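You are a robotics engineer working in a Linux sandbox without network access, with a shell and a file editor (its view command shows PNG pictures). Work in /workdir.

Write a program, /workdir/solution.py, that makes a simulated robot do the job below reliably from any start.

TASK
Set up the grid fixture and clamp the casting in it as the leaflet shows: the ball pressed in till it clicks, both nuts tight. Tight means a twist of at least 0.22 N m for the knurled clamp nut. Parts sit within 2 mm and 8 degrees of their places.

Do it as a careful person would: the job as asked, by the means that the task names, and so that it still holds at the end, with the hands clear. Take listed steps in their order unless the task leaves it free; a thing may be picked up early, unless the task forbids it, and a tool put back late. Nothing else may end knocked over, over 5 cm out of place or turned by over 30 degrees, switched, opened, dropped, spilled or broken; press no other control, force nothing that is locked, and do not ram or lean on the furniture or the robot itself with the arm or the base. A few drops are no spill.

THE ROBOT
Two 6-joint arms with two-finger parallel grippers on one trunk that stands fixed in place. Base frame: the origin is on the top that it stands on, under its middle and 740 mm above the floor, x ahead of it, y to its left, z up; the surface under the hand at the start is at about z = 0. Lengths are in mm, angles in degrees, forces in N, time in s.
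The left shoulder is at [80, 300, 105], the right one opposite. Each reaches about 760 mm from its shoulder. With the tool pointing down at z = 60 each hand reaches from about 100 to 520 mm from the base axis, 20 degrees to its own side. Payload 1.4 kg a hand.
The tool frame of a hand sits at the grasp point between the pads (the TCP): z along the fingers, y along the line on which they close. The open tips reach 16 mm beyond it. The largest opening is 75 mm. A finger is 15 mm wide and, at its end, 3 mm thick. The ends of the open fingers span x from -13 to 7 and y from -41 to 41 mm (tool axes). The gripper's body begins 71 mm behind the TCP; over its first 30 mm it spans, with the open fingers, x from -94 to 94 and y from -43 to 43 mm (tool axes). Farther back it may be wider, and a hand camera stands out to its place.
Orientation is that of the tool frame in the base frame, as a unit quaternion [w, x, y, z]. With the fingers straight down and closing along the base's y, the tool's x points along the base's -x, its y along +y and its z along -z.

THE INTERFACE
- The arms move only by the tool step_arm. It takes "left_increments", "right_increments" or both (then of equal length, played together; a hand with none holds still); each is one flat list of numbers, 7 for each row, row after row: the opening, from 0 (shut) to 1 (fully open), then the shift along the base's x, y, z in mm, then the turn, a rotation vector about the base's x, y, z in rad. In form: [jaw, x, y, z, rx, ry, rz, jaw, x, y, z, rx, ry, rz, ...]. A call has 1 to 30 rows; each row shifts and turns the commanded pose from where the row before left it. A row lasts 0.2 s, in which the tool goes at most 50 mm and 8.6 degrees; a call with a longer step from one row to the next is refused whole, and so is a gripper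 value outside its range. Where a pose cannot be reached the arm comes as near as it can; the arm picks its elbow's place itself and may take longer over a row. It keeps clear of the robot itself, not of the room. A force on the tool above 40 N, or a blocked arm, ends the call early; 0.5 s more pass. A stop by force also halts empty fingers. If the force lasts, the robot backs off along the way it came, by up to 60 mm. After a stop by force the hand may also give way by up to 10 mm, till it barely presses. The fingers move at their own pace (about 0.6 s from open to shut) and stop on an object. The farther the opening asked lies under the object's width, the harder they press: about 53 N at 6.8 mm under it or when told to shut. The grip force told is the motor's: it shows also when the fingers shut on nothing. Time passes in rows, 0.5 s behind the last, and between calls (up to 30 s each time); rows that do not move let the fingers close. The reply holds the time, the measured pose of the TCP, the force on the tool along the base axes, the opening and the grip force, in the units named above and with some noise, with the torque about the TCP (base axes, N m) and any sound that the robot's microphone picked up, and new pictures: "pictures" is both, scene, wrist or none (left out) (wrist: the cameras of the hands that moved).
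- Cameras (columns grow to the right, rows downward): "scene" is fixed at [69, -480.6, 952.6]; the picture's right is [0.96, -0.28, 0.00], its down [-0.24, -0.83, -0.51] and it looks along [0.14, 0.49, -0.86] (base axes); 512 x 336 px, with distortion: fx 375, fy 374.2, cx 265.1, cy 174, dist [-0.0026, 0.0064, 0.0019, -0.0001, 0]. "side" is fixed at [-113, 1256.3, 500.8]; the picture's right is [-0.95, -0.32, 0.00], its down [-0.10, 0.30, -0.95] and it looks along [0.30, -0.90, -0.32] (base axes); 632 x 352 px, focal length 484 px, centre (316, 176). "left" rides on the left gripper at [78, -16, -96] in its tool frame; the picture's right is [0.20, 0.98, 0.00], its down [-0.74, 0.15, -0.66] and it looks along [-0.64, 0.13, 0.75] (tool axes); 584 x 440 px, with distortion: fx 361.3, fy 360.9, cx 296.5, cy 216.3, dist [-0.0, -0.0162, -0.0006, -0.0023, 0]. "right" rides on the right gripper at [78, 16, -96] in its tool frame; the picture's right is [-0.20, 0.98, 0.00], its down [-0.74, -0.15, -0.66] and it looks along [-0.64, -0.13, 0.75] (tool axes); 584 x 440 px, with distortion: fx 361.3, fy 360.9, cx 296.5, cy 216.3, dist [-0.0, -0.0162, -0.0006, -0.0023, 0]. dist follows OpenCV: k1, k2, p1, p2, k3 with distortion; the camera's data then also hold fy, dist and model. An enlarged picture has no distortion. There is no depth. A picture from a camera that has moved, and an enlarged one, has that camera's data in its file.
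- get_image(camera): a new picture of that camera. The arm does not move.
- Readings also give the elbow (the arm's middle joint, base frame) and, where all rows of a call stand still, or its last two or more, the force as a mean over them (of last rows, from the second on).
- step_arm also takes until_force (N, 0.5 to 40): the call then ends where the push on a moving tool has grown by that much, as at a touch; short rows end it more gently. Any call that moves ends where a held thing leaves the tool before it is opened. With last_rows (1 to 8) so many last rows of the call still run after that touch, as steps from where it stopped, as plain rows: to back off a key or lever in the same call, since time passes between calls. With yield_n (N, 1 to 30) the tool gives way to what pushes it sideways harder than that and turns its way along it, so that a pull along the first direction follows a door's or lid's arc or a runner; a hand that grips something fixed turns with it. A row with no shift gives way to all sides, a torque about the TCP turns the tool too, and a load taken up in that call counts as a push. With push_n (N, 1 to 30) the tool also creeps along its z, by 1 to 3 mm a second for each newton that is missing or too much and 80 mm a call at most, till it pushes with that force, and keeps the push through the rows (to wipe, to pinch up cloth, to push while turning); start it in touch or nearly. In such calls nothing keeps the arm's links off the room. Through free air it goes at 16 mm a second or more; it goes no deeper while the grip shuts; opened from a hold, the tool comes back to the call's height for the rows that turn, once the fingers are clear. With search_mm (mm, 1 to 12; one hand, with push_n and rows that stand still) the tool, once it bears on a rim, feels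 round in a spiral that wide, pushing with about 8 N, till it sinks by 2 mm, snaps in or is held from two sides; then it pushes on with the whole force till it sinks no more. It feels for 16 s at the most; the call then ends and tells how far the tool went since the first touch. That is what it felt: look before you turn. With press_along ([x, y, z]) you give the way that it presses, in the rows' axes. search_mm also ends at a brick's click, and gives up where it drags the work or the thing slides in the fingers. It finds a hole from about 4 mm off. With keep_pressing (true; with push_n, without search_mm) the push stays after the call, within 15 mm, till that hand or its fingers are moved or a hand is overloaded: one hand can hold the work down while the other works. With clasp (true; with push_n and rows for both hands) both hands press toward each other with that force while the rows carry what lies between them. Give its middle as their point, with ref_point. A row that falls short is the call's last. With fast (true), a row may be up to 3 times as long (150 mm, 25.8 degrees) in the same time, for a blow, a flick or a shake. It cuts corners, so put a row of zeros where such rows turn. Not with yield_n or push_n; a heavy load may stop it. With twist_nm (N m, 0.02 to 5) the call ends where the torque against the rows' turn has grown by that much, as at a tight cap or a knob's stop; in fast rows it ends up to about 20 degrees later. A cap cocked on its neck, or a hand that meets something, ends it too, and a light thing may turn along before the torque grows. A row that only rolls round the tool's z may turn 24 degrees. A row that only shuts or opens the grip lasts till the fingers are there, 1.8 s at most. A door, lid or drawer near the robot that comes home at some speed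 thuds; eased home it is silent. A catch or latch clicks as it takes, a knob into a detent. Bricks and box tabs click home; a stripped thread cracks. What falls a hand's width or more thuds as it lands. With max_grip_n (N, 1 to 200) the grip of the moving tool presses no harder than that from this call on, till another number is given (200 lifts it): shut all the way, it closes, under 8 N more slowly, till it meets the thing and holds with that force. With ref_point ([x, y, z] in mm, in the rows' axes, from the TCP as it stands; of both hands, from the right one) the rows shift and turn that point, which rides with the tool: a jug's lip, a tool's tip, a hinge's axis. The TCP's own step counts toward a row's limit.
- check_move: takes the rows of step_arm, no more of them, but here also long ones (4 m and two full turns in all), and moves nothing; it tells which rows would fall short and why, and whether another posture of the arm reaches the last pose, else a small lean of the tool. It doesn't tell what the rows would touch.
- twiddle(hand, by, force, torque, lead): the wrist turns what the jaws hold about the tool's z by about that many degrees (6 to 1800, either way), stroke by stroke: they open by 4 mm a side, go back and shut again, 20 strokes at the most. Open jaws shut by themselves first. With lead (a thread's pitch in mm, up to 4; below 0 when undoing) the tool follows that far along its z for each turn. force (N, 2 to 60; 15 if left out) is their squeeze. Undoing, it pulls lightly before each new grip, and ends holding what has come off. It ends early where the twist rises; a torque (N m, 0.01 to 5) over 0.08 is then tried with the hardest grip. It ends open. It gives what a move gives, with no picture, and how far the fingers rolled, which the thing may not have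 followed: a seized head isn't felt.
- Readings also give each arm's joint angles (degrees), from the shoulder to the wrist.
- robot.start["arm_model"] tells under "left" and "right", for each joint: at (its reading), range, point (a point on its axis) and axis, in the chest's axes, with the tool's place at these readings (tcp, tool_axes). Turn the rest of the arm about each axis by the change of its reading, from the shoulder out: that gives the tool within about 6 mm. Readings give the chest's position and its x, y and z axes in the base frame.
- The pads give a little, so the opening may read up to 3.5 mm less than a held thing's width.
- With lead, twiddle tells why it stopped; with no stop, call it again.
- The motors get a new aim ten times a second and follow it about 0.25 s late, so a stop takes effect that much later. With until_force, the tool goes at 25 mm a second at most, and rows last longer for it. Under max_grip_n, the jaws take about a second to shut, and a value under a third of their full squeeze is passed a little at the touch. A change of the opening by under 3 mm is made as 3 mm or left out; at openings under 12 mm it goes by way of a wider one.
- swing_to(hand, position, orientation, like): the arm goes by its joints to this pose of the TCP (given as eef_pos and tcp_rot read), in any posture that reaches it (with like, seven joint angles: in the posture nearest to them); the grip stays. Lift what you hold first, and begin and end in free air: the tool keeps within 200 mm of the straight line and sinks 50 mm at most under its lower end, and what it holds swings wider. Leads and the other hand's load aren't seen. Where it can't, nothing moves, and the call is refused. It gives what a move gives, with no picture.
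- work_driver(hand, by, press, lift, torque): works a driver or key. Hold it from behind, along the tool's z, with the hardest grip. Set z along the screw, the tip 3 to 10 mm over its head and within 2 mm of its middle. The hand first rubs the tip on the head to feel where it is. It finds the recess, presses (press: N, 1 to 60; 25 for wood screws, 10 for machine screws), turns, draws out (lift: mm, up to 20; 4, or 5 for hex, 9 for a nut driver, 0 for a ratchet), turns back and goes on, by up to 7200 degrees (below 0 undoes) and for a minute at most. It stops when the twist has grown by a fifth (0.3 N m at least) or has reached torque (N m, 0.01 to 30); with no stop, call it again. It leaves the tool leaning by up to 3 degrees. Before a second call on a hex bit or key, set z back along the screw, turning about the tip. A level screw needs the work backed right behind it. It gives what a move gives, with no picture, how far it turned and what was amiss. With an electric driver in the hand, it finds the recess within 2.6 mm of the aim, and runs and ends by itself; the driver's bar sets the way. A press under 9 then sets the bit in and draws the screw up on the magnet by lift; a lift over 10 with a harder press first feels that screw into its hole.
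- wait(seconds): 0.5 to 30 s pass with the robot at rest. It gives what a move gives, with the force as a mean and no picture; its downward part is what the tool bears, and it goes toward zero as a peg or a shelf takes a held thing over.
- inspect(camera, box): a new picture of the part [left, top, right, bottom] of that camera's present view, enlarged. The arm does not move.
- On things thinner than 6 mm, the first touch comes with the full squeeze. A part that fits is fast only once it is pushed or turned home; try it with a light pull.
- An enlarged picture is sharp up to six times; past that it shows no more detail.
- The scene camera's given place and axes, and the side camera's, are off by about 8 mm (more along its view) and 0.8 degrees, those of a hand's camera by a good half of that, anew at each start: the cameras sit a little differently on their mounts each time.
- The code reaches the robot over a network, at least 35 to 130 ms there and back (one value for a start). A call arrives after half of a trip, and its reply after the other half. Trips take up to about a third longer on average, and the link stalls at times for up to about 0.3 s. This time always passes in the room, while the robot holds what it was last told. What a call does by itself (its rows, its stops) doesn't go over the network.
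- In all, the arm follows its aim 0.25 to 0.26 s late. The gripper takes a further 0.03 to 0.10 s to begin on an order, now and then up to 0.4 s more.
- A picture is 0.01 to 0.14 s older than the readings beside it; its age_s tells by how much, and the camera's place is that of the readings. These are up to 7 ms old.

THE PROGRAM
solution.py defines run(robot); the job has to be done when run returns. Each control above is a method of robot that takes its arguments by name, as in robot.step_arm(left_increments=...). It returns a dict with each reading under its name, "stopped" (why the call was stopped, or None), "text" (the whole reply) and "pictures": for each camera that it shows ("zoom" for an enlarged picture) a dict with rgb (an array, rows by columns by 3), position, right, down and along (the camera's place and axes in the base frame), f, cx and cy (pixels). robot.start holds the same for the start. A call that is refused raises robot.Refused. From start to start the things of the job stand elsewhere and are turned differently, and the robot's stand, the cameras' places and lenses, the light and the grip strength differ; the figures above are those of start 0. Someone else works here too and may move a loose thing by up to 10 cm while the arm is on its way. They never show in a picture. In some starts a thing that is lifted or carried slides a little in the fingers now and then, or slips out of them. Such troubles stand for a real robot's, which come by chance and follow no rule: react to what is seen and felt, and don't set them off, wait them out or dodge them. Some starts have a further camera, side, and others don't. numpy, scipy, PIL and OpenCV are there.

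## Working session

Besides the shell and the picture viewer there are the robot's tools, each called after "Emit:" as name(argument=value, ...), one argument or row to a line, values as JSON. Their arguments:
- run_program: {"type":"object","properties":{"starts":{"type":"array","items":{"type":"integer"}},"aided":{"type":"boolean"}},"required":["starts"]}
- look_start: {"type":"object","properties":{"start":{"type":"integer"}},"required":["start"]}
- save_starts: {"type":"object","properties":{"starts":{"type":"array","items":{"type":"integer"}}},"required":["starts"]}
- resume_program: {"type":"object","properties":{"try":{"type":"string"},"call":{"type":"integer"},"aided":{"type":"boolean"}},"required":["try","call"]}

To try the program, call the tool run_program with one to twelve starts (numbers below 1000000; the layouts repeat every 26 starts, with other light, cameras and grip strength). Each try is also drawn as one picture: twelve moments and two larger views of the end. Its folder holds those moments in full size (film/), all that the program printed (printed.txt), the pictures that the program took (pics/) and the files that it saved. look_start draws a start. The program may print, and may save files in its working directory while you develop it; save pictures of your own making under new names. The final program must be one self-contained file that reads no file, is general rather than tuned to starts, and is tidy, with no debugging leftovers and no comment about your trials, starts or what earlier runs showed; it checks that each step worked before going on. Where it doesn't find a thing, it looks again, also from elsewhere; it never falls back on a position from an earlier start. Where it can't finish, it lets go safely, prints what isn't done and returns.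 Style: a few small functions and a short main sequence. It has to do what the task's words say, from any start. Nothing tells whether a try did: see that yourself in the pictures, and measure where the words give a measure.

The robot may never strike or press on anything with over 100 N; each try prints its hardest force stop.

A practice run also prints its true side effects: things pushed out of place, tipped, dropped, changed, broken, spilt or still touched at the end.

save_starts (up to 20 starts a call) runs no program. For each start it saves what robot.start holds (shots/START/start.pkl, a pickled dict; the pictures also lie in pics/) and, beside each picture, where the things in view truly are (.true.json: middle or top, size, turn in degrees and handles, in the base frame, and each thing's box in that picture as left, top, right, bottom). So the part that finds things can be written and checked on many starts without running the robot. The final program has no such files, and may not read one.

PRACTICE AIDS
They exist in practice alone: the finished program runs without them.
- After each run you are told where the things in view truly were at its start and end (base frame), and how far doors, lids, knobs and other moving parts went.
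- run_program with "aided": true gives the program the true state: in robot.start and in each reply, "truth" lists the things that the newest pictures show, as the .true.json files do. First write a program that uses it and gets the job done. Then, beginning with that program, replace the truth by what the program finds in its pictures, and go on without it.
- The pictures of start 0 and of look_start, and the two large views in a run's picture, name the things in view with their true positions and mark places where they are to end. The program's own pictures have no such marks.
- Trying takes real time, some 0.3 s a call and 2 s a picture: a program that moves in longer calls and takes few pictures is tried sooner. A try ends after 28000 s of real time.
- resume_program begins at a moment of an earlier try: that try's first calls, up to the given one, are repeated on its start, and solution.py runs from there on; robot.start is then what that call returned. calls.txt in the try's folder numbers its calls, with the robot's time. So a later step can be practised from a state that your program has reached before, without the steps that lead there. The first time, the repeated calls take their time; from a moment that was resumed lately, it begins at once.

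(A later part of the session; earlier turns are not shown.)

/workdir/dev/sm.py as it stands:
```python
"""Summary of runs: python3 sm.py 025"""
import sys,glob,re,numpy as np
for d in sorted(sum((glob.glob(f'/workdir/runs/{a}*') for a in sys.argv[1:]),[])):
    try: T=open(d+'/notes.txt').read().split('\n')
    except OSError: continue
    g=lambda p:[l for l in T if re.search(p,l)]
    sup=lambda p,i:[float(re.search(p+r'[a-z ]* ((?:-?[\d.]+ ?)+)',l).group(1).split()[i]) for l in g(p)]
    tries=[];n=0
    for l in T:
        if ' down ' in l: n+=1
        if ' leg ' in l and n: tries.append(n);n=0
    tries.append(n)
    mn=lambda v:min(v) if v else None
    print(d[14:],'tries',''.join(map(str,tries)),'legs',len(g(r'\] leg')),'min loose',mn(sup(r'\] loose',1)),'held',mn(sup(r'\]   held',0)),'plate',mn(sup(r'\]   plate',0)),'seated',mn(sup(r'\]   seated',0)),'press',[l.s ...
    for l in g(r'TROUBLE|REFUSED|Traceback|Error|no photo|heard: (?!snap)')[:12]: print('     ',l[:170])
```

Emit:
run_program(
  starts=[16,17,18,19,26,28,30,34,35,36,40,38],
)

```text
start 16: the program ran to its end; ended at 2077 s after 1424 calls; force stops 0; side effects: none; picture: runs/031_start16/film.png
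truly, at the start (base frame, mm): yellow rest pad middle [246.0, -192.0, 14.0], turned -107.0 degrees; yellow rest pad middle [399.0, 40.0, 14.0], turned -18.0 degrees; yellow rest pad middle [398.0, -314.0, 14.0], turned -118.0 degrees; blue locating pin middle [331.0, 89.0, 21.0], turned -88.0 degrees; blue locating pin middle [71.0, -84.0, 21.0], turned 74.0 degrees; red heel post middle [418.0, 86.0, 22.0], turned -118.0 degrees; red heel post middle [262.0, 168.0, 22.0], turned -133.0 degrees; bearing cover casting middle [608.0, -284.0, 13.0], turned -53.0 degrees; black strap clamp middle [397.0, -432.0, 6.0], turned -136.0 degrees; black strap clamp middle [640.0, -480.0, 6.0], turned -57.0 degrees; green tooling ball middle [545.0, -60.0, 9.0], turned 156.0 degrees; knurled clamp nut middle [481.0, -319.0, 10.0], turned -44.0 degrees; knurled clamp nut middle [531.0, -448.0, 10.0], turned -152.0 degrees; locator block middle [191.0, 64.0, 9.0], turned -45.0 degrees; fixture leaflet middle [675.0, 17.0, 133.0], turned -47.0 degrees
truly, at the end (base frame, mm): yellow rest pad middle [371.0, -89.0, 22.0], turned -160.0 degrees; yellow rest pad middle [456.0, -173.0, 22.0], turned -111.0 degrees; yellow rest pad middle [392.0, -152.0, 22.0], turned -91.0 degrees; blue locating pin middle [414.0, -88.0, 29.0], turned -102.0 degrees; blue locating pin middle [456.0, -131.0, 29.0], turned 31.0 degrees; red heel post middle [329.0, -46.0, 30.0], turned -130.0 degrees; red heel post middle [499.0, -216.0, 30.0], turned 117.0 degrees; bearing cover casting middle [400.0, -141.0, 49.0], turned -49.0 degrees; black strap clamp middle [397.0, -432.0, 6.0], turned -136.0 degrees; black strap clamp middle [640.0, -480.0, 6.0], turned -57.0 degrees; green tooling ball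 middle [435.0, -237.0, 32.0], turned -105.0 degrees; knurled clamp nut middle [481.0, -319.0, 10.0], turned -44.0 degrees; knurled clamp nut middle [531.0, -448.0, 10.0], turned -152.0 degrees
Stopped: no loose casting is to be seen. Not done: casting, strap clamp, clamp nut
calls 1424 real 1891 cpu 197

start 17: the program ran to its end; ended at 1444 s after 898 calls; force stops 0; side effects: none; picture: runs/031_start17/film.png
truly, at the start (base frame, mm): yellow rest pad middle [405.0, 152.0, 14.0], turned -11.0 degrees; yellow rest pad middle [157.0, -174.0, 14.0], turned -119.0 degrees; yellow rest pad middle [429.0, -38.0, 14.0], turned -80.0 degrees; blue locating pin middle [213.0, -132.0, 21.0], turned 180.0 degrees; blue locating pin middle [543.0, 15.0, 21.0], turned 9.0 degrees; red heel post middle [504.0, -31.0, 22.0], turned 1.0 degrees; red heel post middle [138.0, -33.0, 22.0], turned 17.0 degrees; bearing cover casting middle [442.0, -525.0, 13.0], turned 106.0 degrees; black strap clamp middle [153.0, -596.0, 6.0], turned -9.0 degrees; black strap clamp middle [431.0, -665.0, 6.0], turned -28.0 degrees; green tooling ball middle [479.0, 35.0, 9.0], turned -131.0 degrees; knurled clamp nut middle [341.0, -457.0, 10.0], turned 99.0 degrees; knurled clamp nut middle [497.0, -251.0, 10.0], turned 168.0 degrees; locator block middle [330.0, 60.0, 9.0], turned -90.0 degrees; fixture leaflet middle [671.0, -348.0, 133.0], turned -91.0 degrees
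truly, at the end (base frame, mm): yellow rest pad middle [350.0, -175.0, 22.0], turned 36.0 degrees; yellow rest pad middle [320.0, -235.0, 22.0], turned -139.0 degrees; yellow rest pad middle [453.0, 6.0, 10.0], turned -18.0 degrees; blue locating pin middle [213.0, -132.0, 21.0], turned 180.0 degrees; blue locating pin middle [543.0, 15.0, 21.0], turned 9.0 degrees; red heel post middle [504.0, -31.0, 22.0], turned 1.0 degrees; red heel post middle [138.0, -33.0, 22.0], turned 17.0 degrees; bearing cover casting middle [442.0, -525.0, 13.0], turned 106.0 degrees; black strap clamp middle [153.0, -596.0, 6.0], turned -9.0 degrees; black strap clamp middle [431.0, -665.0, 6.0], turned -28.0 degrees; green tooling ball middle [475.0, 39.0, 9.0], turned 135.0 degrees; knurled clamp nut middle [341.0, -457.0, 10.0], turned 99.0 degrees; knurled clamp nut middle [497.0, -251.0, 10.0], turned 168.0 degrees; washer board middle [275.0, 767.0, 8.0], turned -90.0 degrees
Stopped: no loose rest pad is to be seen. Not done: rest pad, locating pin, heel post, tooling ball, casting, strap clamp, clamp nut
calls 898 real 1330 cpu 228

start 18: the program ran to its end; ended at 1788 s after 787 calls; force stops 0; side effects: none; picture: runs/031_start18/film.png
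truly, at the start (base frame, mm): yellow rest pad middle [136.0, 22.0, 14.0], turned -16.0 degrees; yellow rest pad middle [221.0, 26.0, 14.0], turned 131.0 degrees; yellow rest pad middle [530.0, -28.0, 14.0], turned -118.0 degrees; blue locating pin middle [437.0, 229.0, 21.0], turned -59.0 degrees; blue locating pin middle [203.0, 360.0, 21.0], turned -138.0 degrees; red heel post middle [494.0, 236.0, 22.0], turned 141.0 degrees; red heel post middle [526.0, 147.0, 22.0], turned -162.0 degrees; bearing cover casting middle [462.0, -375.0, 13.0], turned -165.0 degrees; black strap clamp middle [252.0, -498.0, 6.0], turned 155.0 degrees; black strap clamp middle [510.0, -247.0, 6.0], turned -170.0 degrees; green tooling ball middle [140.0, -110.0, 9.0], turned -112.0 degrees; knurled clamp nut middle [161.0, -481.0, 10.0], turned 165.0 degrees; knurled clamp nut middle [186.0, -177.0, 10.0], turned 117.0 degrees; locator block middle [330.0, 160.0, 9.0], turned -90.0 degrees; fixture leaflet middle [670.0, -126.0, 133.0], turned -87.0 degrees
truly, at the end (base frame, mm): yellow rest pad middle [320.0, -135.0, 22.0], turned -57.0 degrees; yellow rest pad middle [350.0, -195.0, 22.0], turned -48.0 degrees; yellow rest pad middle [350.0, -75.0, 22.0], turned -51.0 degrees; blue locating pin middle [380.0, -105.0, 29.0], turned -101.0 degrees; blue locating pin middle [380.0, -165.0, 29.0], turned 92.0 degrees; red heel post middle [350.0, -15.0, 30.0], turned 110.0 degrees; red heel post middle [350.0, -255.0, 30.0], turned -154.0 degrees; bearing cover casting middle [351.0, -135.0, 49.0], turned -90.0 degrees; black strap clamp middle [351.0, -42.0, 49.0], turned -90.0 degrees; black strap clamp middle [349.0, -229.0, 49.0], turned 90.0 degrees; green tooling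 ball middle [290.0, -225.0, 32.0], turned -66.0 degrees; knurled clamp nut middle [350.0, -225.0, 65.0], turned -162.0 degrees; knurled clamp nut middle [350.0, -45.0, 65.0], turned 102.0 degrees; washer board middle [275.0, 867.0, 8.0], turned -90.0 degrees
The fixture is set up and the casting is clamped.
calls 787 real 1735 cpu 115

start 19: the program ran to its end; ended at 1717 s after 766 calls; force stops 0; side effects: none; picture: runs/031_start19/film.png
truly, at the start (base frame, mm): yellow rest pad middle [473.0, -81.0, 14.0], turned 44.0 degrees; yellow rest pad middle [186.0, -162.0, 14.0], turned 48.0 degrees; yellow rest pad middle [236.0, -19.0, 14.0], turned -150.0 degrees; blue locating pin middle [141.0, -147.0, 21.0], turned -19.0 degrees; blue locating pin middle [96.0, 82.0, 21.0], turned -96.0 degrees; red heel post middle [279.0, -84.0, 22.0], turned -95.0 degrees; red heel post middle [427.0, 66.0, 22.0], turned 32.0 degrees; bearing cover casting middle [455.0, -422.0, 13.0], turned 41.0 degrees; black strap clamp middle [186.0, -341.0, 6.0], turned -104.0 degrees; black strap clamp middle [427.0, -554.0, 6.0], turned 152.0 degrees; green tooling ball middle [153.0, -227.0, 9.0], turned 161.0 degrees; knurled clamp nut middle [238.0, -620.0, 10.0], turned 95.0 degrees; knurled clamp nut middle [269.0, -680.0, 10.0], turned -20.0 degrees; locator block middle [330.0, 60.0, 9.0], turned -90.0 degrees; fixture leaflet middle [672.0, -199.0, 133.0], turned -87.0 degrees
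truly, at the end (base frame, mm): yellow rest pad middle [350.0, -175.0, 22.0], turned -67.0 degrees; yellow rest pad middle [320.0, -235.0, 22.0], turned 28.0 degrees; yellow rest pad middle [350.0, -295.0, 22.0], turned -171.0 degrees; blue locating pin middle [380.0, -265.0, 29.0], turned -69.0 degrees; blue locating pin middle [380.0, -205.0, 29.0], turned -95.0 degrees; red heel post middle [350.0, -115.0, 30.0], turned -125.0 degrees; red heel post middle [350.0, -355.0, 30.0], turned 42.0 degrees; bearing cover casting middle [350.0, -235.0, 49.0], turned -90.0 degrees; black strap clamp middle [349.0, -329.0, 49.0], turned 90.0 degrees; black strap clamp middle [350.0, -142.0, 49.0], turned -89.0 degrees; green tooling ball middle [290.0, -325.0, 32.0], turned -75.0 degrees; knurled clamp nut middle [350.0, -325.0, 65.0], turned 107.0 degrees; knurled clamp nut middle [350.0, -145.0, 65.0], turned 38.0 degrees
The fixture is set up and the casting is clamped.
calls 766 real 1685 cpu 115

start 26: the program ran to its end; ended at 1881 s after 844 calls; force stops 0; side effects: none; picture: runs/031_start26/film.png
truly, at the start (base frame, mm): yellow rest pad middle [415.0, 449.0, 14.0], turned -64.0 degrees; yellow rest pad middle [190.0, 254.0, 14.0], turned -18.0 degrees; yellow rest pad middle [154.0, 162.0, 14.0], turned 31.0 degrees; blue locating pin middle [473.0, 181.0, 21.0], turned 113.0 degrees; blue locating pin middle [255.0, 358.0, 21.0], turned 153.0 degrees; red heel post middle [428.0, 298.0, 22.0], turned -160.0 degrees; red heel post middle [166.0, 434.0, 22.0], turned -19.0 degrees; bearing cover casting middle [490.0, -173.0, 13.0], turned 104.0 degrees; black strap clamp middle [194.0, -298.0, 6.0], turned -164.0 degrees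; black strap clamp middle [189.0, -10.0, 6.0], turned 139.0 degrees; green tooling ball middle [514.0, 18.0, 9.0], turned 165.0 degrees; knurled clamp nut middle [359.0, -123.0, 10.0], turned 37.0 degrees; knurled clamp nut middle [482.0, -339.0, 10.0], turned -157.0 degrees; locator block middle [330.0, 360.0, 9.0], turned -90.0 degrees; fixture leaflet middle [662.0, 151.0, 133.0], turned -89.0 degrees
truly, at the end (base frame, mm): yellow rest pad middle [320.0, 65.0, 22.0], turned -123.0 degrees; yellow rest pad middle [350.0, 5.0, 22.0], turned 23.0 degrees; blue locating pin middle [380.0, 35.0, 29.0], turned 93.0 degrees; blue locating pin middle [380.0, 95.0, 29.0], turned 123.0 degrees; red heel post middle [350.0, 185.0, 30.0], turned -99.0 degrees; red heel post middle [350.0, -55.0, 30.0], turned 143.0 degrees; bearing cover casting middle [350.0, 66.0, 49.0], turned -91.0 degrees; black strap clamp middle [350.0, 159.0, 49.0], turned -89.0 degrees; green tooling ball middle [290.0, -25.0, 32.0], turned 164.0 degrees; knurled clamp nut middle [350.0, 155.0, 65.0], turned 53.0 degrees; knurled clamp nut middle [350.0, -25.0, 65.0], turned -142.0 degrees; locator block middle [330.0, 360.0, 9.0], turned -90.0 degrees
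The fixture is set up and the casting is clamped.
calls 844 real 1888 cpu 140

start 28: the program ran to its end; ended at 1873 s after 842 calls; force stops 0; side effects: none; picture: runs/031_start28/film.png
truly, at the start (base frame, mm): yellow rest pad middle [447.0, 238.0, 14.0], turned -125.0 degrees; yellow rest pad middle [221.0, -8.0, 14.0], turned 1.0 degrees; yellow rest pad middle [464.0, 90.0, 14.0], turned 46.0 degrees; blue locating pin middle [509.0, -129.0, 21.0], turned -5.0 degrees; blue locating pin middle [354.0, 326.0, 21.0], turned -152.0 degrees; red heel post middle [466.0, 3.0, 22.0], turned -124.0 degrees; red heel post middle [173.0, 236.0, 22.0], turned -24.0 degrees; bearing cover casting middle [153.0, -198.0, 13.0], turned 91.0 degrees; black strap clamp middle [145.0, -421.0, 6.0], turned 176.0 degrees; black strap clamp middle [497.0, -252.0, 6.0], turned -98.0 degrees; green tooling ball middle [519.0, -25.0, 9.0], turned -127.0 degrees; knurled clamp nut middle [527.0, -470.0, 10.0], turned -111.0 degrees; knurled clamp nut middle [277.0, -368.0, 10.0], turned -65.0 degrees; locator block middle [330.0, 160.0, 9.0], turned -90.0 degrees; fixture leaflet middle [663.0, -63.0, 133.0], turned -91.0 degrees
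truly, at the end (base frame, mm): yellow rest pad middle [350.0, -75.0, 22.0], turned 155.0 degrees; yellow rest pad middle [320.0, -135.0, 22.0], turned -39.0 degrees; yellow rest pad middle [350.0, -195.0, 22.0], turned 7.0 degrees; blue locating pin middle [380.0, -165.0, 29.0], turned -6.0 degrees; blue locating pin middle [380.0, -105.0, 29.0], turned 146.0 degrees; red heel post middle [350.0, -255.0, 30.0], turned -104.0 degrees; red heel post middle [350.0, -15.0, 30.0], turned 27.0 degrees; bearing cover casting middle [350.0, -135.0, 49.0], turned -91.0 degrees; black strap clamp middle [351.0, -42.0, 49.0], turned -90.0 degrees; black strap clamp middle [349.0, -229.0, 49.0], turned 90.0 degrees; green tooling ball middle [290.0, -225.0, 32.0], turned -63.0 degrees; knurled clamp nut middle [350.0, -45.0, 65.0], turned 10.0 degrees; knurled clamp nut middle [350.0, -225.0, 65.0], turned -77.0 degrees; planet gear middle [365.0, 802.0, 12.0], turned -90.0 degrees; washer board middle [275.0, 867.0, 8.0], turned -90.0 degrees
The fixture is set up and the casting is clamped.
calls 842 real 1825 cpu 138

start 30: the program ran to its end; ended at 1692 s after 757 calls; force stops 0; side effects: none; picture: runs/031_start30/film.png
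truly, at the start (base frame, mm): yellow rest pad middle [240.0, -219.0, 14.0], turned 71.0 degrees; yellow rest pad middle [509.0, -11.0, 14.0], turned 167.0 degrees; yellow rest pad middle [503.0, -191.0, 14.0], turned 158.0 degrees; blue locating pin middle [118.0, -120.0, 21.0], turned -120.0 degrees; blue locating pin middle [460.0, 5.0, 21.0], turned 173.0 degrees; red heel post middle [211.0, 32.0, 22.0], turned -167.0 degrees; red heel post middle [226.0, -57.0, 22.0], turned 9.0 degrees; bearing cover casting middle [397.0, -483.0, 13.0], turned 154.0 degrees; black strap clamp middle [156.0, -417.0, 6.0], turned -61.0 degrees; black strap clamp middle [187.0, -607.0, 6.0], turned -73.0 degrees; green tooling ball middle [226.0, -361.0, 9.0], turned 91.0 degrees; knurled clamp nut middle [256.0, -486.0, 10.0], turned -108.0 degrees; knurled clamp nut middle [365.0, -693.0, 10.0], turned 144.0 degrees; locator block middle [330.0, 60.0, 9.0], turned -90.0 degrees; fixture leaflet middle [676.0, -228.0, 133.0], turned -90.0 degrees; planet gear middle [365.0, 702.0, 12.0], turned -90.0 degrees
truly, at the end (base frame, mm): yellow rest pad middle [350.0, -295.0, 22.0], turned 142.0 degrees; yellow rest pad middle [350.0, -175.0, 22.0], turned 85.0 degrees; yellow rest pad middle [320.0, -235.0, 22.0], turned 157.0 degrees; blue locating pin middle [380.0, -265.0, 29.0], turned 169.0 degrees; red heel post middle [350.0, -355.0, 30.0], turned 29.0 degrees; red heel post middle [350.0, -115.0, 30.0], turned 39.0 degrees; bearing cover casting middle [350.0, -235.0, 49.0], turned -90.0 degrees; black strap clamp middle [350.0, -141.0, 49.0], turned -89.0 degrees; black strap clamp middle [350.0, -329.0, 49.0], turned 90.0 degrees; green tooling ball middle [290.0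, -325.0, 32.0], turned -98.0 degrees; knurled clamp nut middle [350.0, -325.0, 65.0], turned -106.0 degrees; knurled clamp nut middle [350.0, -145.0, 65.0], turned -170.0 degrees; planet gear middle [365.0, 702.0, 12.0], turned -90.0 degrees; washer board middle [275.0, 767.0, 8.0], turned -90.0 degrees
The fixture is set up and the casting is clamped.
calls 757 real 1644 cpu 108

start 34: the program ran to its end; ended at 1812 s after 844 calls; force stops 0; side effects: none; picture: runs/031_start34/film.png
truly, at the start (base frame, mm): yellow rest pad middle [398.0, 94.0, 14.0], turned -166.0 degrees; yellow rest pad middle [264.0, 100.0, 14.0], turned 110.0 degrees; yellow rest pad middle [248.0, -133.0, 14.0], turned 88.0 degrees; blue locating pin middle [41.0, -98.0, 21.0], turned -10.0 degrees; blue locating pin middle [383.0, 177.0, 21.0], turned 78.0 degrees; red heel post middle [227.0, 250.0, 22.0], turned -120.0 degrees; red heel post middle [302.0, 123.0, 22.0], turned -133.0 degrees; bearing cover casting middle [509.0, -496.0, 13.0], turned 164.0 degrees; black strap clamp middle [602.0, -342.0, 6.0], turned 87.0 degrees; black strap clamp middle [398.0, -346.0, 6.0], turned -1.0 degrees; green tooling ball middle [520.0, -37.0, 9.0], turned -68.0 degrees; knurled clamp nut middle [300.0, -285.0, 10.0], turned 61.0 degrees; knurled clamp nut middle [568.0, -112.0, 10.0], turned -40.0 degrees; locator block middle [191.0, 64.0, 9.0], turned -45.0 degrees; fixture leaflet middle [694.0, -7.0, 133.0], turned -49.0 degrees
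truly, at the end (base frame, mm): yellow rest pad middle [371.0, -88.0, 22.0], turned 179.0 degrees; yellow rest pad middle [456.0, -173.0, 22.0], turned 15.0 degrees; yellow rest pad middle [392.0, -152.0, 22.0], turned 73.0 degrees; blue locating pin middle [456.0, -131.0, 29.0], turned 102.0 degrees; blue locating pin middle [414.0, -88.0, 29.0], turned 75.0 degrees; red heel post middle [329.0, -46.0, 30.0], turned -175.0 degrees; red heel post middle [498.0, -216.0, 30.0], turned 123.0 degrees; bearing cover casting middle [413.0, -131.0, 49.0], turned -46.0 degrees; black strap clamp middle [479.0, -197.0, 49.0], turned 135.0 degrees; black strap clamp middle [347.0, -65.0, 49.0], turned -45.0 degrees; green tooling ball middle [435.0, -237.0, 32.0], turned 118.0 degrees; knurled clamp nut middle [350.0, -67.0, 65.0], turned 59.0 degrees; knurled clamp nut middle [477.0, -194.0, 65.0], turned -87.0 degrees
The fixture is set up and the casting is clamped.
calls 844 real 1738 cpu 110

start 35: the program ran to its end; ended at 1809 s after 788 calls; force stops 0; side effects: none; picture: runs/031_start35/film.png
truly, at the start (base frame, mm): yellow rest pad middle [150.0, 188.0, 14.0], turned -152.0 degrees; yellow rest pad middle [247.0, 261.0, 14.0], turned -22.0 degrees; yellow rest pad middle [534.0, 288.0, 14.0], turned -131.0 degrees; blue locating pin middle [93.0, 138.0, 21.0], turned 50.0 degrees; blue locating pin middle [411.0, 252.0, 21.0], turned 127.0 degrees; red heel post middle [523.0, 138.0, 22.0], turned 69.0 degrees; red heel post middle [232.0, -30.0, 22.0], turned 30.0 degrees; bearing cover casting middle [388.0, -197.0, 13.0], turned 72.0 degrees; black strap clamp middle [434.0, -333.0, 6.0], turned -171.0 degrees; black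 strap clamp middle [173.0, 51.0, 6.0], turned 99.0 degrees; green tooling ball middle [456.0, 49.0, 9.0], turned 16.0 degrees; knurled clamp nut middle [125.0, -65.0, 10.0], turned 91.0 degrees; knurled clamp nut middle [519.0, -176.0, 10.0], turned -41.0 degrees; locator block middle [330.0, 360.0, 9.0], turned -90.0 degrees; fixture leaflet middle [669.0, -2.0, 133.0], turned -93.0 degrees
truly, at the end (base frame, mm): yellow rest pad middle [320.0, 65.0, 22.0], turned -64.0 degrees; yellow rest pad middle [350.0, 5.0, 22.0], turned 178.0 degrees; blue locating pin middle [380.0, 95.0, 29.0], turned 67.0 degrees; blue locating pin middle [380.0, 35.0, 29.0], turned 96.0 degrees; red heel post middle [350.0, -55.0, 30.0], turned -3.0 degrees; red heel post middle [350.0, 185.0, 30.0], turned 179.0 degrees; bearing cover casting middle [350.0, 65.0, 49.0], turned -90.0 degrees; black strap clamp middle [350.0, 158.0, 49.0], turned -90.0 degrees; black strap clamp middle [350.0, -28.0, 49.0], turned 90.0 degrees; green tooling ball middle [290.0, -25.0, 32.0], turned -144.0 degrees; knurled clamp nut middle [350.0, 155.0, 65.0], turned 113.0 degrees; knurled clamp nut middle [350.0, -25.0, 65.0], turned -99.0 degrees; locator block middle [330.0, 360.0, 9.0], turned -90.0 degrees
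The fixture is set up and the casting is clamped.
calls 788 real 1797 cpu 130

start 36: the program ran to its end; ended at 2259 s after 986 calls; force stops 0; side effects: none; picture: runs/031_start36/film.png
truly, at the start (base frame, mm): yellow rest pad middle [444.0, 167.0, 14.0], turned -23.0 degrees; yellow rest pad middle [244.0, 369.0, 14.0], turned -118.0 degrees; yellow rest pad middle [250.0, 178.0, 14.0], turned 68.0 degrees; blue locating pin middle [203.0, -14.0, 21.0], turned -59.0 degrees; blue locating pin middle [332.0, 412.0, 21.0], turned 144.0 degrees; red heel post middle [191.0, 281.0, 22.0], turned -85.0 degrees; red heel post middle [144.0, 249.0, 22.0], turned -113.0 degrees; bearing cover casting middle [455.0, -269.0, 13.0], turned -94.0 degrees; black strap clamp middle [304.0, -400.0, 6.0], turned -23.0 degrees; black strap clamp middle [499.0, 36.0, 6.0], turned 117.0 degrees; green tooling ball middle [189.0, -97.0, 9.0], turned 177.0 degrees; knurled clamp nut middle [240.0, -236.0, 10.0], turned -29.0 degrees; knurled clamp nut middle [350.0, -248.0, 10.0], turned -28.0 degrees; locator block middle [330.0, 260.0, 9.0], turned -90.0 degrees; fixture leaflet middle [667.0, -62.0, 133.0], turned -92.0 degrees
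truly, at the end (base frame, mm): yellow rest pad middle [320.0, -35.0, 22.0], turned -55.0 degrees; yellow rest pad middle [350.0, 25.0, 22.0], turned 131.0 degrees; yellow rest pad middle [350.0, -95.0, 22.0], turned -23.0 degrees; blue locating pin middle [380.0, -65.0, 29.0], turned -80.0 degrees; blue locating pin middle [380.0, -5.0, 29.0], turned 82.0 degrees; red heel post middle [350.0, 85.0, 30.0], turned -45.0 degrees; bearing cover casting middle [350.0, -35.0, 49.0], turned -90.0 degrees; black strap clamp middle [350.0, -129.0, 49.0], turned 91.0 degrees; black strap clamp middle [350.0, 59.0, 49.0], turned -89.0 degrees; green tooling ball middle [290.0, -125.0, 32.0], turned 167.0 degrees; knurled clamp nut middle [350.0, 55.0, 65.0], turned -15.0 degrees; knurled clamp nut middle [350.0, -125.0, 65.0], turned -47.0 degrees; locator block middle [330.0, 260.0, 9.0], turned -90.0 degrees
The fixture is set up and the casting is clamped.
calls 986 real 2391 cpu 177

start 40: the program ran to its end; ended at 2008 s after 898 calls; force stops 0; side effects: none; picture: runs/031_start40/film.png
truly, at the start (base frame, mm): yellow rest pad middle [114.0, 178.0, 14.0], turned -3.0 degrees; yellow rest pad middle [228.0, 164.0, 14.0], turned -126.0 degrees; yellow rest pad middle [296.0, -190.0, 14.0], turned 13.0 degrees; blue locating pin middle [105.0, -58.0, 21.0], turned -29.0 degrees; blue locating pin middle [116.0, -9.0, 21.0], turned -77.0 degrees; red heel post middle [293.0, 95.0, 22.0], turned -179.0 degrees; red heel post middle [236.0, -188.0, 22.0], turned -96.0 degrees; bearing cover casting middle [330.0, -314.0, 13.0], turned 0.0 degrees; black strap clamp middle [450.0, -411.0, 6.0], turned 14.0 degrees; black strap clamp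 middle [379.0, -522.0, 6.0], turned 108.0 degrees; green tooling ball middle [477.0, -21.0, 9.0], turned -46.0 degrees; knurled clamp nut middle [629.0, -523.0, 10.0], turned 131.0 degrees; knurled clamp nut middle [575.0, -391.0, 10.0], turned 105.0 degrees; locator block middle [191.0, 64.0, 9.0], turned -45.0 degrees; fixture leaflet middle [604.0, 74.0, 133.0], turned -48.0 degrees
truly, at the end (base frame, mm): yellow rest pad middle [371.0, -88.0, 22.0], turned -16.0 degrees; yellow rest pad middle [456.0, -173.0, 22.0], turned 63.0 degrees; yellow rest pad middle [392.0, -152.0, 22.0], turned -1.0 degrees; blue locating pin middle [456.0, -131.0, 29.0], turned -82.0 degrees; blue locating pin middle [414.0, -88.0, 29.0], turned -129.0 degrees; red heel post middle [498.0, -216.0, 30.0], turned 86.0 degrees; red heel post middle [329.0, -46.0, 30.0], turned -9.0 degrees; bearing cover casting middle [413.0, -130.0, 49.0], turned -46.0 degrees; black strap clamp middle [348.0, -64.0, 49.0], turned -45.0 degrees; black strap clamp middle [480.0, -196.0, 49.0], turned 135.0 degrees; green tooling ball middle [435.0, -237.0, 32.0], turned -150.0 degrees; knurled clamp nut middle [477.0, -194.0, 65.0], turned 118.0 degrees; knurled clamp nut middle [350.0, -67.0, 65.0], turned 112.0 degrees
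The fixture is set up and the casting is clamped.
calls 898 real 2012 cpu 141

start 38: the program ran to its end; ended at 1814 s after 800 calls; force stops 0; side effects: none; picture: runs/031_start38/film.png
truly, at the start (base frame, mm): yellow rest pad middle [428.0, 147.0, 14.0], turned 31.0 degrees; yellow rest pad middle [177.0, -89.0, 14.0], turned 174.0 degrees; yellow rest pad middle [209.0, 49.0, 14.0], turned 28.0 degrees; blue locating pin middle [211.0, -188.0, 21.0], turned -17.0 degrees; blue locating pin middle [468.0, 18.0, 21.0], turned -49.0 degrees; red heel post middle [204.0, -147.0, 22.0], turned 52.0 degrees; red heel post middle [437.0, 247.0, 22.0], turned 9.0 degrees; bearing cover casting middle [420.0, -398.0, 13.0], turned 150.0 degrees; black strap clamp middle [257.0, -445.0, 6.0], turned -169.0 degrees; black strap clamp middle [381.0, -574.0, 6.0], turned 8.0 degrees; green tooling ball middle [330.0, 30.0, 9.0], turned 175.0 degrees; knurled clamp nut middle [112.0, -492.0, 10.0], turned 115.0 degrees; knurled clamp nut middle [278.0, -339.0, 10.0], turned 108.0 degrees; locator block middle [330.0, 160.0, 9.0], turned -90.0 degrees; fixture leaflet middle [636.0, -79.0, 133.0], turned -102.0 degrees
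truly, at the end (base frame, mm): yellow rest pad middle [350.0, -75.0, 22.0], turned -41.0 degrees; yellow rest pad middle [320.0, -135.0, 22.0], turned 151.0 degrees; yellow rest pad middle [350.0, -195.0, 22.0], turned 16.0 degrees; blue locating pin middle [380.0, -165.0, 29.0], turned 70.0 degrees; blue locating pin middle [380.0, -105.0, 29.0], turned -53.0 degrees; red heel post middle [350.0, -15.0, 30.0], turned 80.0 degrees; red heel post middle [350.0, -255.0, 30.0], turned 167.0 degrees; bearing cover casting middle [350.0, -135.0, 49.0], turned -90.0 degrees; black strap clamp middle [350.0, -42.0, 49.0], turned -90.0 degrees; black strap clamp middle [349.0, -228.0, 49.0], turned 90.0 degrees; green tooling ball middle [290.0, -225.0, 32.0], turned -32.0 degrees; knurled clamp nut middle [350.0, -45.0, 65.0], turned -177.0 degrees; knurled clamp nut middle [350.0, -225.0, 65.0], turned 103.0 degrees; planet gear middle [365.0, 802.0, 12.0], turned -90.0 degrees; washer board middle [275.0, 867.0, 8.0], turned -90.0 degrees
The fixture is set up and the casting is clamped.
calls 800 real 1806 cpu 141
```

```bash
cd /workdir/dev; python3 sm.py 031 | cut -c1-190; grep -v "check_move" ../runs/031_start16/notes.txt | sed -n '/leg casting/,$p' | cut -c1-200 | head -150
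```

```text
031_start16 tries 111111181 legs 9 min loose 0.52 held 0.32 plate 0.0 seated 0.0 press ['15.0'] stock 13
      [470 0] no photo
      [550 0] no photo
      [550 0] TROUBLE the casting did not sit in its place
      [566 866] no photo
      [642 0] TROUBLE no loose casting is to be seen
      [740 0] TROUBLE no loose casting is to be seen
      [840 0] TROUBLE no loose casting is to be seen
      [944 0] TROUBLE no loose casting is to be seen
      [1044 0] TROUBLE no loose casting is to be seen
      [1132 0] TROUBLE no loose casting is to be seen
      [1220 0] TROUBLE no loose casting is to be seen
      [1325 0] TROUBLE no loose casting is to be seen
031_start17 tries 110 legs 7 min loose 0.3 held 0.82 plate 1.0 seated 0.82 press [] stock 13
      [172 303] TROUBLE the right arm: stopped in row 4 (right hand): the held thing left the tool; the commanded pose is now the measured one
      [234 0] TROUBLE the rest pad is no longer where it was
      [322 0] TROUBLE no loose rest pad is to be seen
      [338 588] TROUBLE the right arm: stopped in row 4 (right hand): the held thing left the tool; the commanded pose is now the measured one
      [421 0] TROUBLE no loose rest pad is to be seen
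      [511 0] TROUBLE no loose rest pad is to be seen
      [596 0] TROUBLE no loose rest pad is to be seen
      [695 0] TROUBLE no loose rest pad is to be seen
      [796 0] TROUBLE no loose rest pad is to be seen
      [896 0] TROUBLE no loose rest pad is to be seen
031_start18 tries 3111211111111 legs 15 min loose 0.63 held 0.41 plate 0.86 seated 0.71 press ['17.5'] stock 13
      [195 0] TROUBLE the rest pad is no longer where it was
031_start19 tries 1111111111111 legs 15 min loose 0.57 held 0.47 plate 0.78 seated 0.73 press ['15.0'] stock 13
031_start26 tries 1112111111111 legs 15 min loose 0.67 held 0.42 plate 0.73 seated 0.62 press ['15.0'] stock 14
031_start28 tries 1111111111111 legs 18 min loose 0.57 held 0.57 plate 0.6 seated 0.65 press ['15.0'] stock 13
      [623 1372] TROUBLE the right arm: stopped in row 4 (right hand): the held thing left the tool; the commanded pose is now the measured one
      [640 0] TROUBLE the clamp nut is no longer where it was
      [663 1450] TROUBLE the right arm: stopped in row 5 (right hand): the held thing left the tool; the commanded pose is now the measured one
031_start30 tries 111111111111 legs 15 min loose 0.64 held 0.44 plate 0.87 seated 0.69 press ['15.0'] stock 13
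      [190 362] TROUBLE the right arm: stopped in row 4 (right hand): the held thing left the tool; the commanded pose is now the measured one
      [219 430] TROUBLE the left arm: stopped in row 21 (left hand): the held thing left the tool; the commanded pose is now the measured one
      [286 569] TROUBLE the right arm: stopped in row 4 (right hand): the held thing left the tool; the commanded pose is now the measured one
031_start34 tries 1111111112111 legs 15 min loose 0.59 held 0.4 plate 0.93 seated 0.6 press ['15.0'] stock 13
      [352 0] TROUBLE the tooling ball is no longer where it was
031_start35 tries 2111111111111 legs 15 min loose 0.7 held 0.59 plate 0.99 seated 0.73 press ['15.0'] stock 12
031_start36 tries 1111211911111111 legs 20 min loose 0.54 held 0.45 plate 0.85 seated 0.58 press ['15.0'] stock 13
      [378 876] TROUBLE the heel post did not go into its place
      [383 0] TROUBLE the heel post is no longer where it was
      [401 918] TROUBLE the left arm: a pose was out of reach
      [412 940] TROUBLE the left arm: a pose was out of reach
      [797 0] TROUBLE the clamp nut did not sit in its place
031_start38 tries 1121211111111 legs 16 min loose 0.57 held 0.53 plate 0.81 seated 0.63 press ['15.0'] stock 13
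      [367 0] TROUBLE the tooling ball is no longer where it was
031_start40 tries 1121111151211 legs 16 min loose 0.57 held 0.4 plate 0.0 seated 0.61 press ['15.0'] stock 12
      [221 0] TROUBLE the rest pad is no longer where it was
[369 780] leg casting 22.0 right from [ 622.36 -262.33   16.28] 1 tilt 35 to [ 421.31 -117.26   36.  ] 1 tilt 35 span 44
[375 0] loose casting 0.45 0.52 [ 2.65  2.12 -1.66 -0.03  0.05  0.69]
[376 796]   at grip 62 [ 0.44 -1.48  1.43 -0.09 -0.04 -0.01] [-5.   0.7  0. ]
[383 0]   held 0.32 234 [ 2.33 -0.09 -0.59  0.1   1.16  0.77]
[384 0]   plate 0.97 341 [ 1.27  1.58  0.55  0.36 -0.15  0.01]
[387 822]   over [-9.1  -4.43 -8.57 -1.2   2.79  0.17]
[388 828]   down [-9.33 -4.96  3.77 -0.64  2.04 -0.01] [-6.2 -4.9 -1.5]
[389 832]   home [-9.79 -5.22  2.1  -0.34  1.66 -0.01] [-6.6 -6.3  1. ]
[392 0]   plate 0.0 0 [0. 0. 0. 0. 0. 0.]
[393 0]   seated casting 0.0 0 [-0.  0.  0.  0.  0.  0.] [0. 0. 0. 0.]
[470 0] no photo
[550 0] no photo
[550 0] TROUBLE the casting did not sit in its place
[562 0] sweep 537 [ 421.31 -117.26    0.  ] -1
[566 866]   > step_arm None ['right hand out of reach, approached as far as the arm can: row 7 (row 7: joint 4 at its end (1 is at the shoulder); short by 9.0 mm and 3.0 degrees)']
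[566 866] no photo
[566 866] sweep 397 [ 301.96 -184.34    0.  ] None
[570 0] sweep 387 [443.06  27.38   0.  ] -1
[574 0] sweep 326 [317.61  43.2    0.  ] -1
[584 0] sweep 287 [ 293.14 -356.14    0.  ] 1
[588 0] sweep 227 [601.24 -33.52   0.  ] 1
[592 0] sweep 213 [ 161.91 -181.29    0.  ] 1
[601 0] sweep 186 [ 653.26 -306.32    0.  ] -1
[605 0] sweep 123 [347.73 196.46   0.  ] -1
[609 0] sweep 90 [ 680.48 -234.86    0.  ] -1
[613 0] sweep 88 [104.26 127.89   0.  ] -1
[613 0] sweep 55 [ 45.94 -14.65   0.  ] None
[620 0] sweep 54 [  40.27 -145.77    0.  ] 1
[624 0] sweep 46 [  20.94 -196.03    0.  ] 1
[634 0] sweep 45 [212.17 326.13   0.  ] -1
[638 0] sweep 16 [ 502.08 -633.12    0.  ] -1
[638 0] sweep 7 [ 61.7 251.3   0. ] None
[642 0] sweep 2 [137.55 370.91   0.  ] -1
[642 0] TROUBLE no loose casting is to be seen
[654 0] sweep 537 [ 421.31 -117.26    0.  ] -1
[658 0] sweep 414 [403.09  32.61   0.  ] -1
[667 0] sweep 343 [ 271.48 -272.39    0.  ] 1
[671 0] sweep 266 [291.6   67.06   0.  ] 1
[675 0] sweep 213 [563.   -74.77   0.  ] 1
[685 0] sweep 206 [ 638.71 -253.11    0.  ] -1
[689 0] sweep 142 [ 294.19 -405.6     0.  ] -1
[693 0] sweep 130 [ 680.48 -234.86    0.  ] -1
[699 0] sweep 125 [ 95.27 -44.03   0.  ] 1
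[705 0] sweep 88 [137.61 150.38   0.  ] -1
[715 0] sweep 57 [ 196.92 -359.23    0.  ] 1
[719 0] sweep 56 [298.46 223.55   0.  ] 1
[723 0] sweep 45 [  32.54 -165.88    0.  ] 1
[731 0] sweep 40 [ 680.95 -472.59    0.  ] -1
[735 0] sweep 20 [ 446.41 -557.86    0.  ] -1
[735 0] sweep 15 [ 71.61 251.67   0.  ] None
[740 0] sweep 8 [168.95 382.71   0.  ] -1
[740 0] TROUBLE no loose casting is to be seen
[752 0] sweep 537 [ 421.31 -117.26    0.  ] -1
[756 0] sweep 417 [330.6    0.43   0.  ] -1
[765 0] sweep 335 [ 281.52 -295.98    0.  ] 1
[769 0] sweep 263 [491.6   51.68   0.  ] 1
[777 0] sweep 240 [ 341.89 -428.68    0.  ] -1
[781 0] sweep 206 [ 646.97 -309.3     0.  ] -1
[785 0] sweep 151 [ 664.53 -163.81    0.  ] -1
[789 0] sweep 144 [188.16 100.28   0.  ] -1
[793 0] sweep 79 [606.5   38.32   0.  ] -1
[797 0] sweep 78 [395.81 183.7    0.  ] -1
[804 0] sweep 69 [  62.67 -139.27    0.  ] 1
[808 0] sweep 55 [ 240.91 -400.02    0.  ] 1
[812 0] sweep 54 [  42.14 -195.23    0.  ] 1
[820 0] sweep 52 [ 83.94 182.51   0.  ] -1
[824 0] sweep 16 [ 695.27 -439.5     0.  ] -1
[828 0] sweep 11 [ 405.89 -553.02    0.  ] -1
[832 0] sweep 9 [124.24 317.34   0.  ] -1
[836 0] sweep 4 [ 48.15 208.33   0.  ] -1
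[840 0] sweep 2 [199.55 415.7    0.  ] -1
[840 0] TROUBLE no loose casting is to be seen
[852 0] sweep 537 [ 421.31 -117.26    0.  ] -1
[856 0] sweep 395 [427.02  26.78   0.  ] -1
[864 0] sweep 315 [ 240.07 -210.15    0.  ] 1
[872 0] sweep 269 [ 577.25 -218.23    0.  ] -1
[876 0] sweep 216 [274.76  93.25   0.  ] -1
[880 0] sweep 176 [575.63  12.39   0.  ] -1
[888 0] sweep 173 [  83.83 -175.09    0.  ] 1
[892 0] sweep 161 [663.09 -55.07   0.  ] 1
[896 0] sweep 159 [402.25 200.45   0.  ] 1
[900 0] sweep 132 [ 237.57 -377.67    0.  ] 1
[910 0] sweep 117 [ 668.31 -398.39    0.  ] -1
[914 0] sweep 71 [ 697.27 -304.98    0.  ] -1
[918 0] sweep 68 [ 418.96 -524.22    0.  ] -1
[927 0] sweep 50 [  42.14 -195.23    0.  ] 1
[936 0] sweep 48 [155.04 233.03   0.  ] -1
[940 0] sweep 13 [209.46 353.91   0.  ] -1
[944 0] sweep 2 [ 48.15 208.33   0.  ] -1
[944 0] TROUBLE no loose casting is to be seen
[956 0] sweep 537 [ 421.31 -117.26    0.  ] -1
[960 0] sweep 394 [427.02  26.78   0.  ] -1
[968 0] sweep 329 [ 223.35 -188.91    0.  ] 1
[972 0] sweep 285 [ 230.01 -315.52    0.  ] 1
[976 0] sweep 247 [527.61  39.39   0.  ] 1
[980 0] sweep 231 [624.36 -60.07   0.  ] 1
[990 0] sweep 228 [ 614.21 -362.75    0.  ] -1
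[994 0] sweep 150 [176.42  43.82   0.  ] -1
[1001 0] sweep 88 [ 116.67 -107.51    0.  ] 1
[1005 0] sweep 81 [370.21 152.24   0.  ] 1
[1012 0] sweep 59 [ 667.05 -280.85    0.  ] -1
[1020 0] sweep 52 [  42.14 -195.23    0.  ] 1
[1028 0] sweep 50 [ 98.16 202.16   0.  ] -1
[1032 0] sweep 13 [ 49.48 173.     0.  ] -1
[1036 0] sweep 12 [ 673.43 -498.35    0.  ] -1
[1040 0] sweep 7 [206.24 378.81   0.  ] -1
[1044 0] sweep 2 [ 48.15 208.33   0.  ] -1
[1044 0] TROUBLE no loose casting is to be seen
[1056 0] sweep 537 [ 421.31 -117.26    0.  ] -1
[1060 0] sweep 401 [ 288.39 -151.41    0.  ] -1
[1064 0] sweep 328 [415.15  45.94   0.  ] -1
[1068 0] sweep 271 [254.8   49.03   0.  ] -1
[1072 0] sweep 227 [565.56  -2.14   0.  ] -1
[1079 0] sweep 196 [ 125.47 -115.67    0.  ] 1
[1083 0] sweep 175 [  67.42 -190.04    0.  ] 1
[1091 0] sweep 171 [ 617.45 -428.29    0.  ] -1
[1095 0] sweep 114 [378.9  198.24   0.  ] -1
[1099 0] sweep 85 [ 674.95 -426.12    0.  ] -1
[1103 0] sweep 76 [ 405.69 -516.46    0.  ] -1
[1111 0] sweep 67 [  42.14 -195.23    0.  ] 1
[1119 0] sweep 65 [128.94 205.01   0.  ] -1
[1123 0] sweep 21 [237.54 292.8    0.  ] -1
[1123 0] sweep 11 [ 63.82 261.99   0.  ] None
[1127 0] sweep 7 [157.95 392.91   0.  ] -1
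[1132 0] sweep 3 [ 591.27 -684.01    0.  ] -1
[1132 0] TROUBLE no loose casting is to be seen
[1144 0] sweep 537 [ 421.31 -117.26    0.  ] -1
[1148 0] sweep 426 [ 271.46 -145.68    0.  ] -1
[1152 0] sweep 354 [493.65  16.26   0.  ] -1
[1156 0] sweep 290 [ 541.34 -330.85    0.  ] -1
[1160 0] sweep 213 [ 626.24 -133.41    0.  ] -1
[1164 0] sweep 191 [132.1  -22.02   0.  ] -1
[1168 0] sweep 138 [448.86 165.41   0.  ] -1
[1177 0] sweep 124 [ 154.34 -269.39    0.  ] 1
[1186 0] sweep 112 [ 696.48 -283.79    0.  ] -1
[1194 0] sweep 96 [  42.14 -195.23    0.  ] 1
[1202 0] sweep 93 [132.76 192.94   0.  ] -1
[1208 0] sweep 44 [289.83 273.16   0.  ] -1
[1212 0] sweep 28 [ 573.09 -624.2     0.  ] -1
[1216 0] sweep 10 [ 650.07 -554.43    0.  ] -1
[1220 0] sweep 8 [ 40.1  210.68   0.  ] -1
[1220 0] TROUBLE no loose casting is to be seen
[1232 0] sweep 537 [ 421.31 -117.26    0.  ] -1
[1236 0] sweep 426 [440.65  31.78   0.  ] -1
[1245 0] sweep 347 [ 232.59 -210.46    0.  ] 1
[1249 0] sweep 277 [ 579.25 -243.67    0.  ] 1
[1253 0] sweep 230 [517.88  56.21   0.  ] 1
[1261 0] sweep 219 [ 535.65 -428.72    0.  ] -1
[1267 0] sweep 153 [337.11 208.95   0.  ] 1
[1273 0] sweep 106 [ 603.77 -409.21    0.  ] -1
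```

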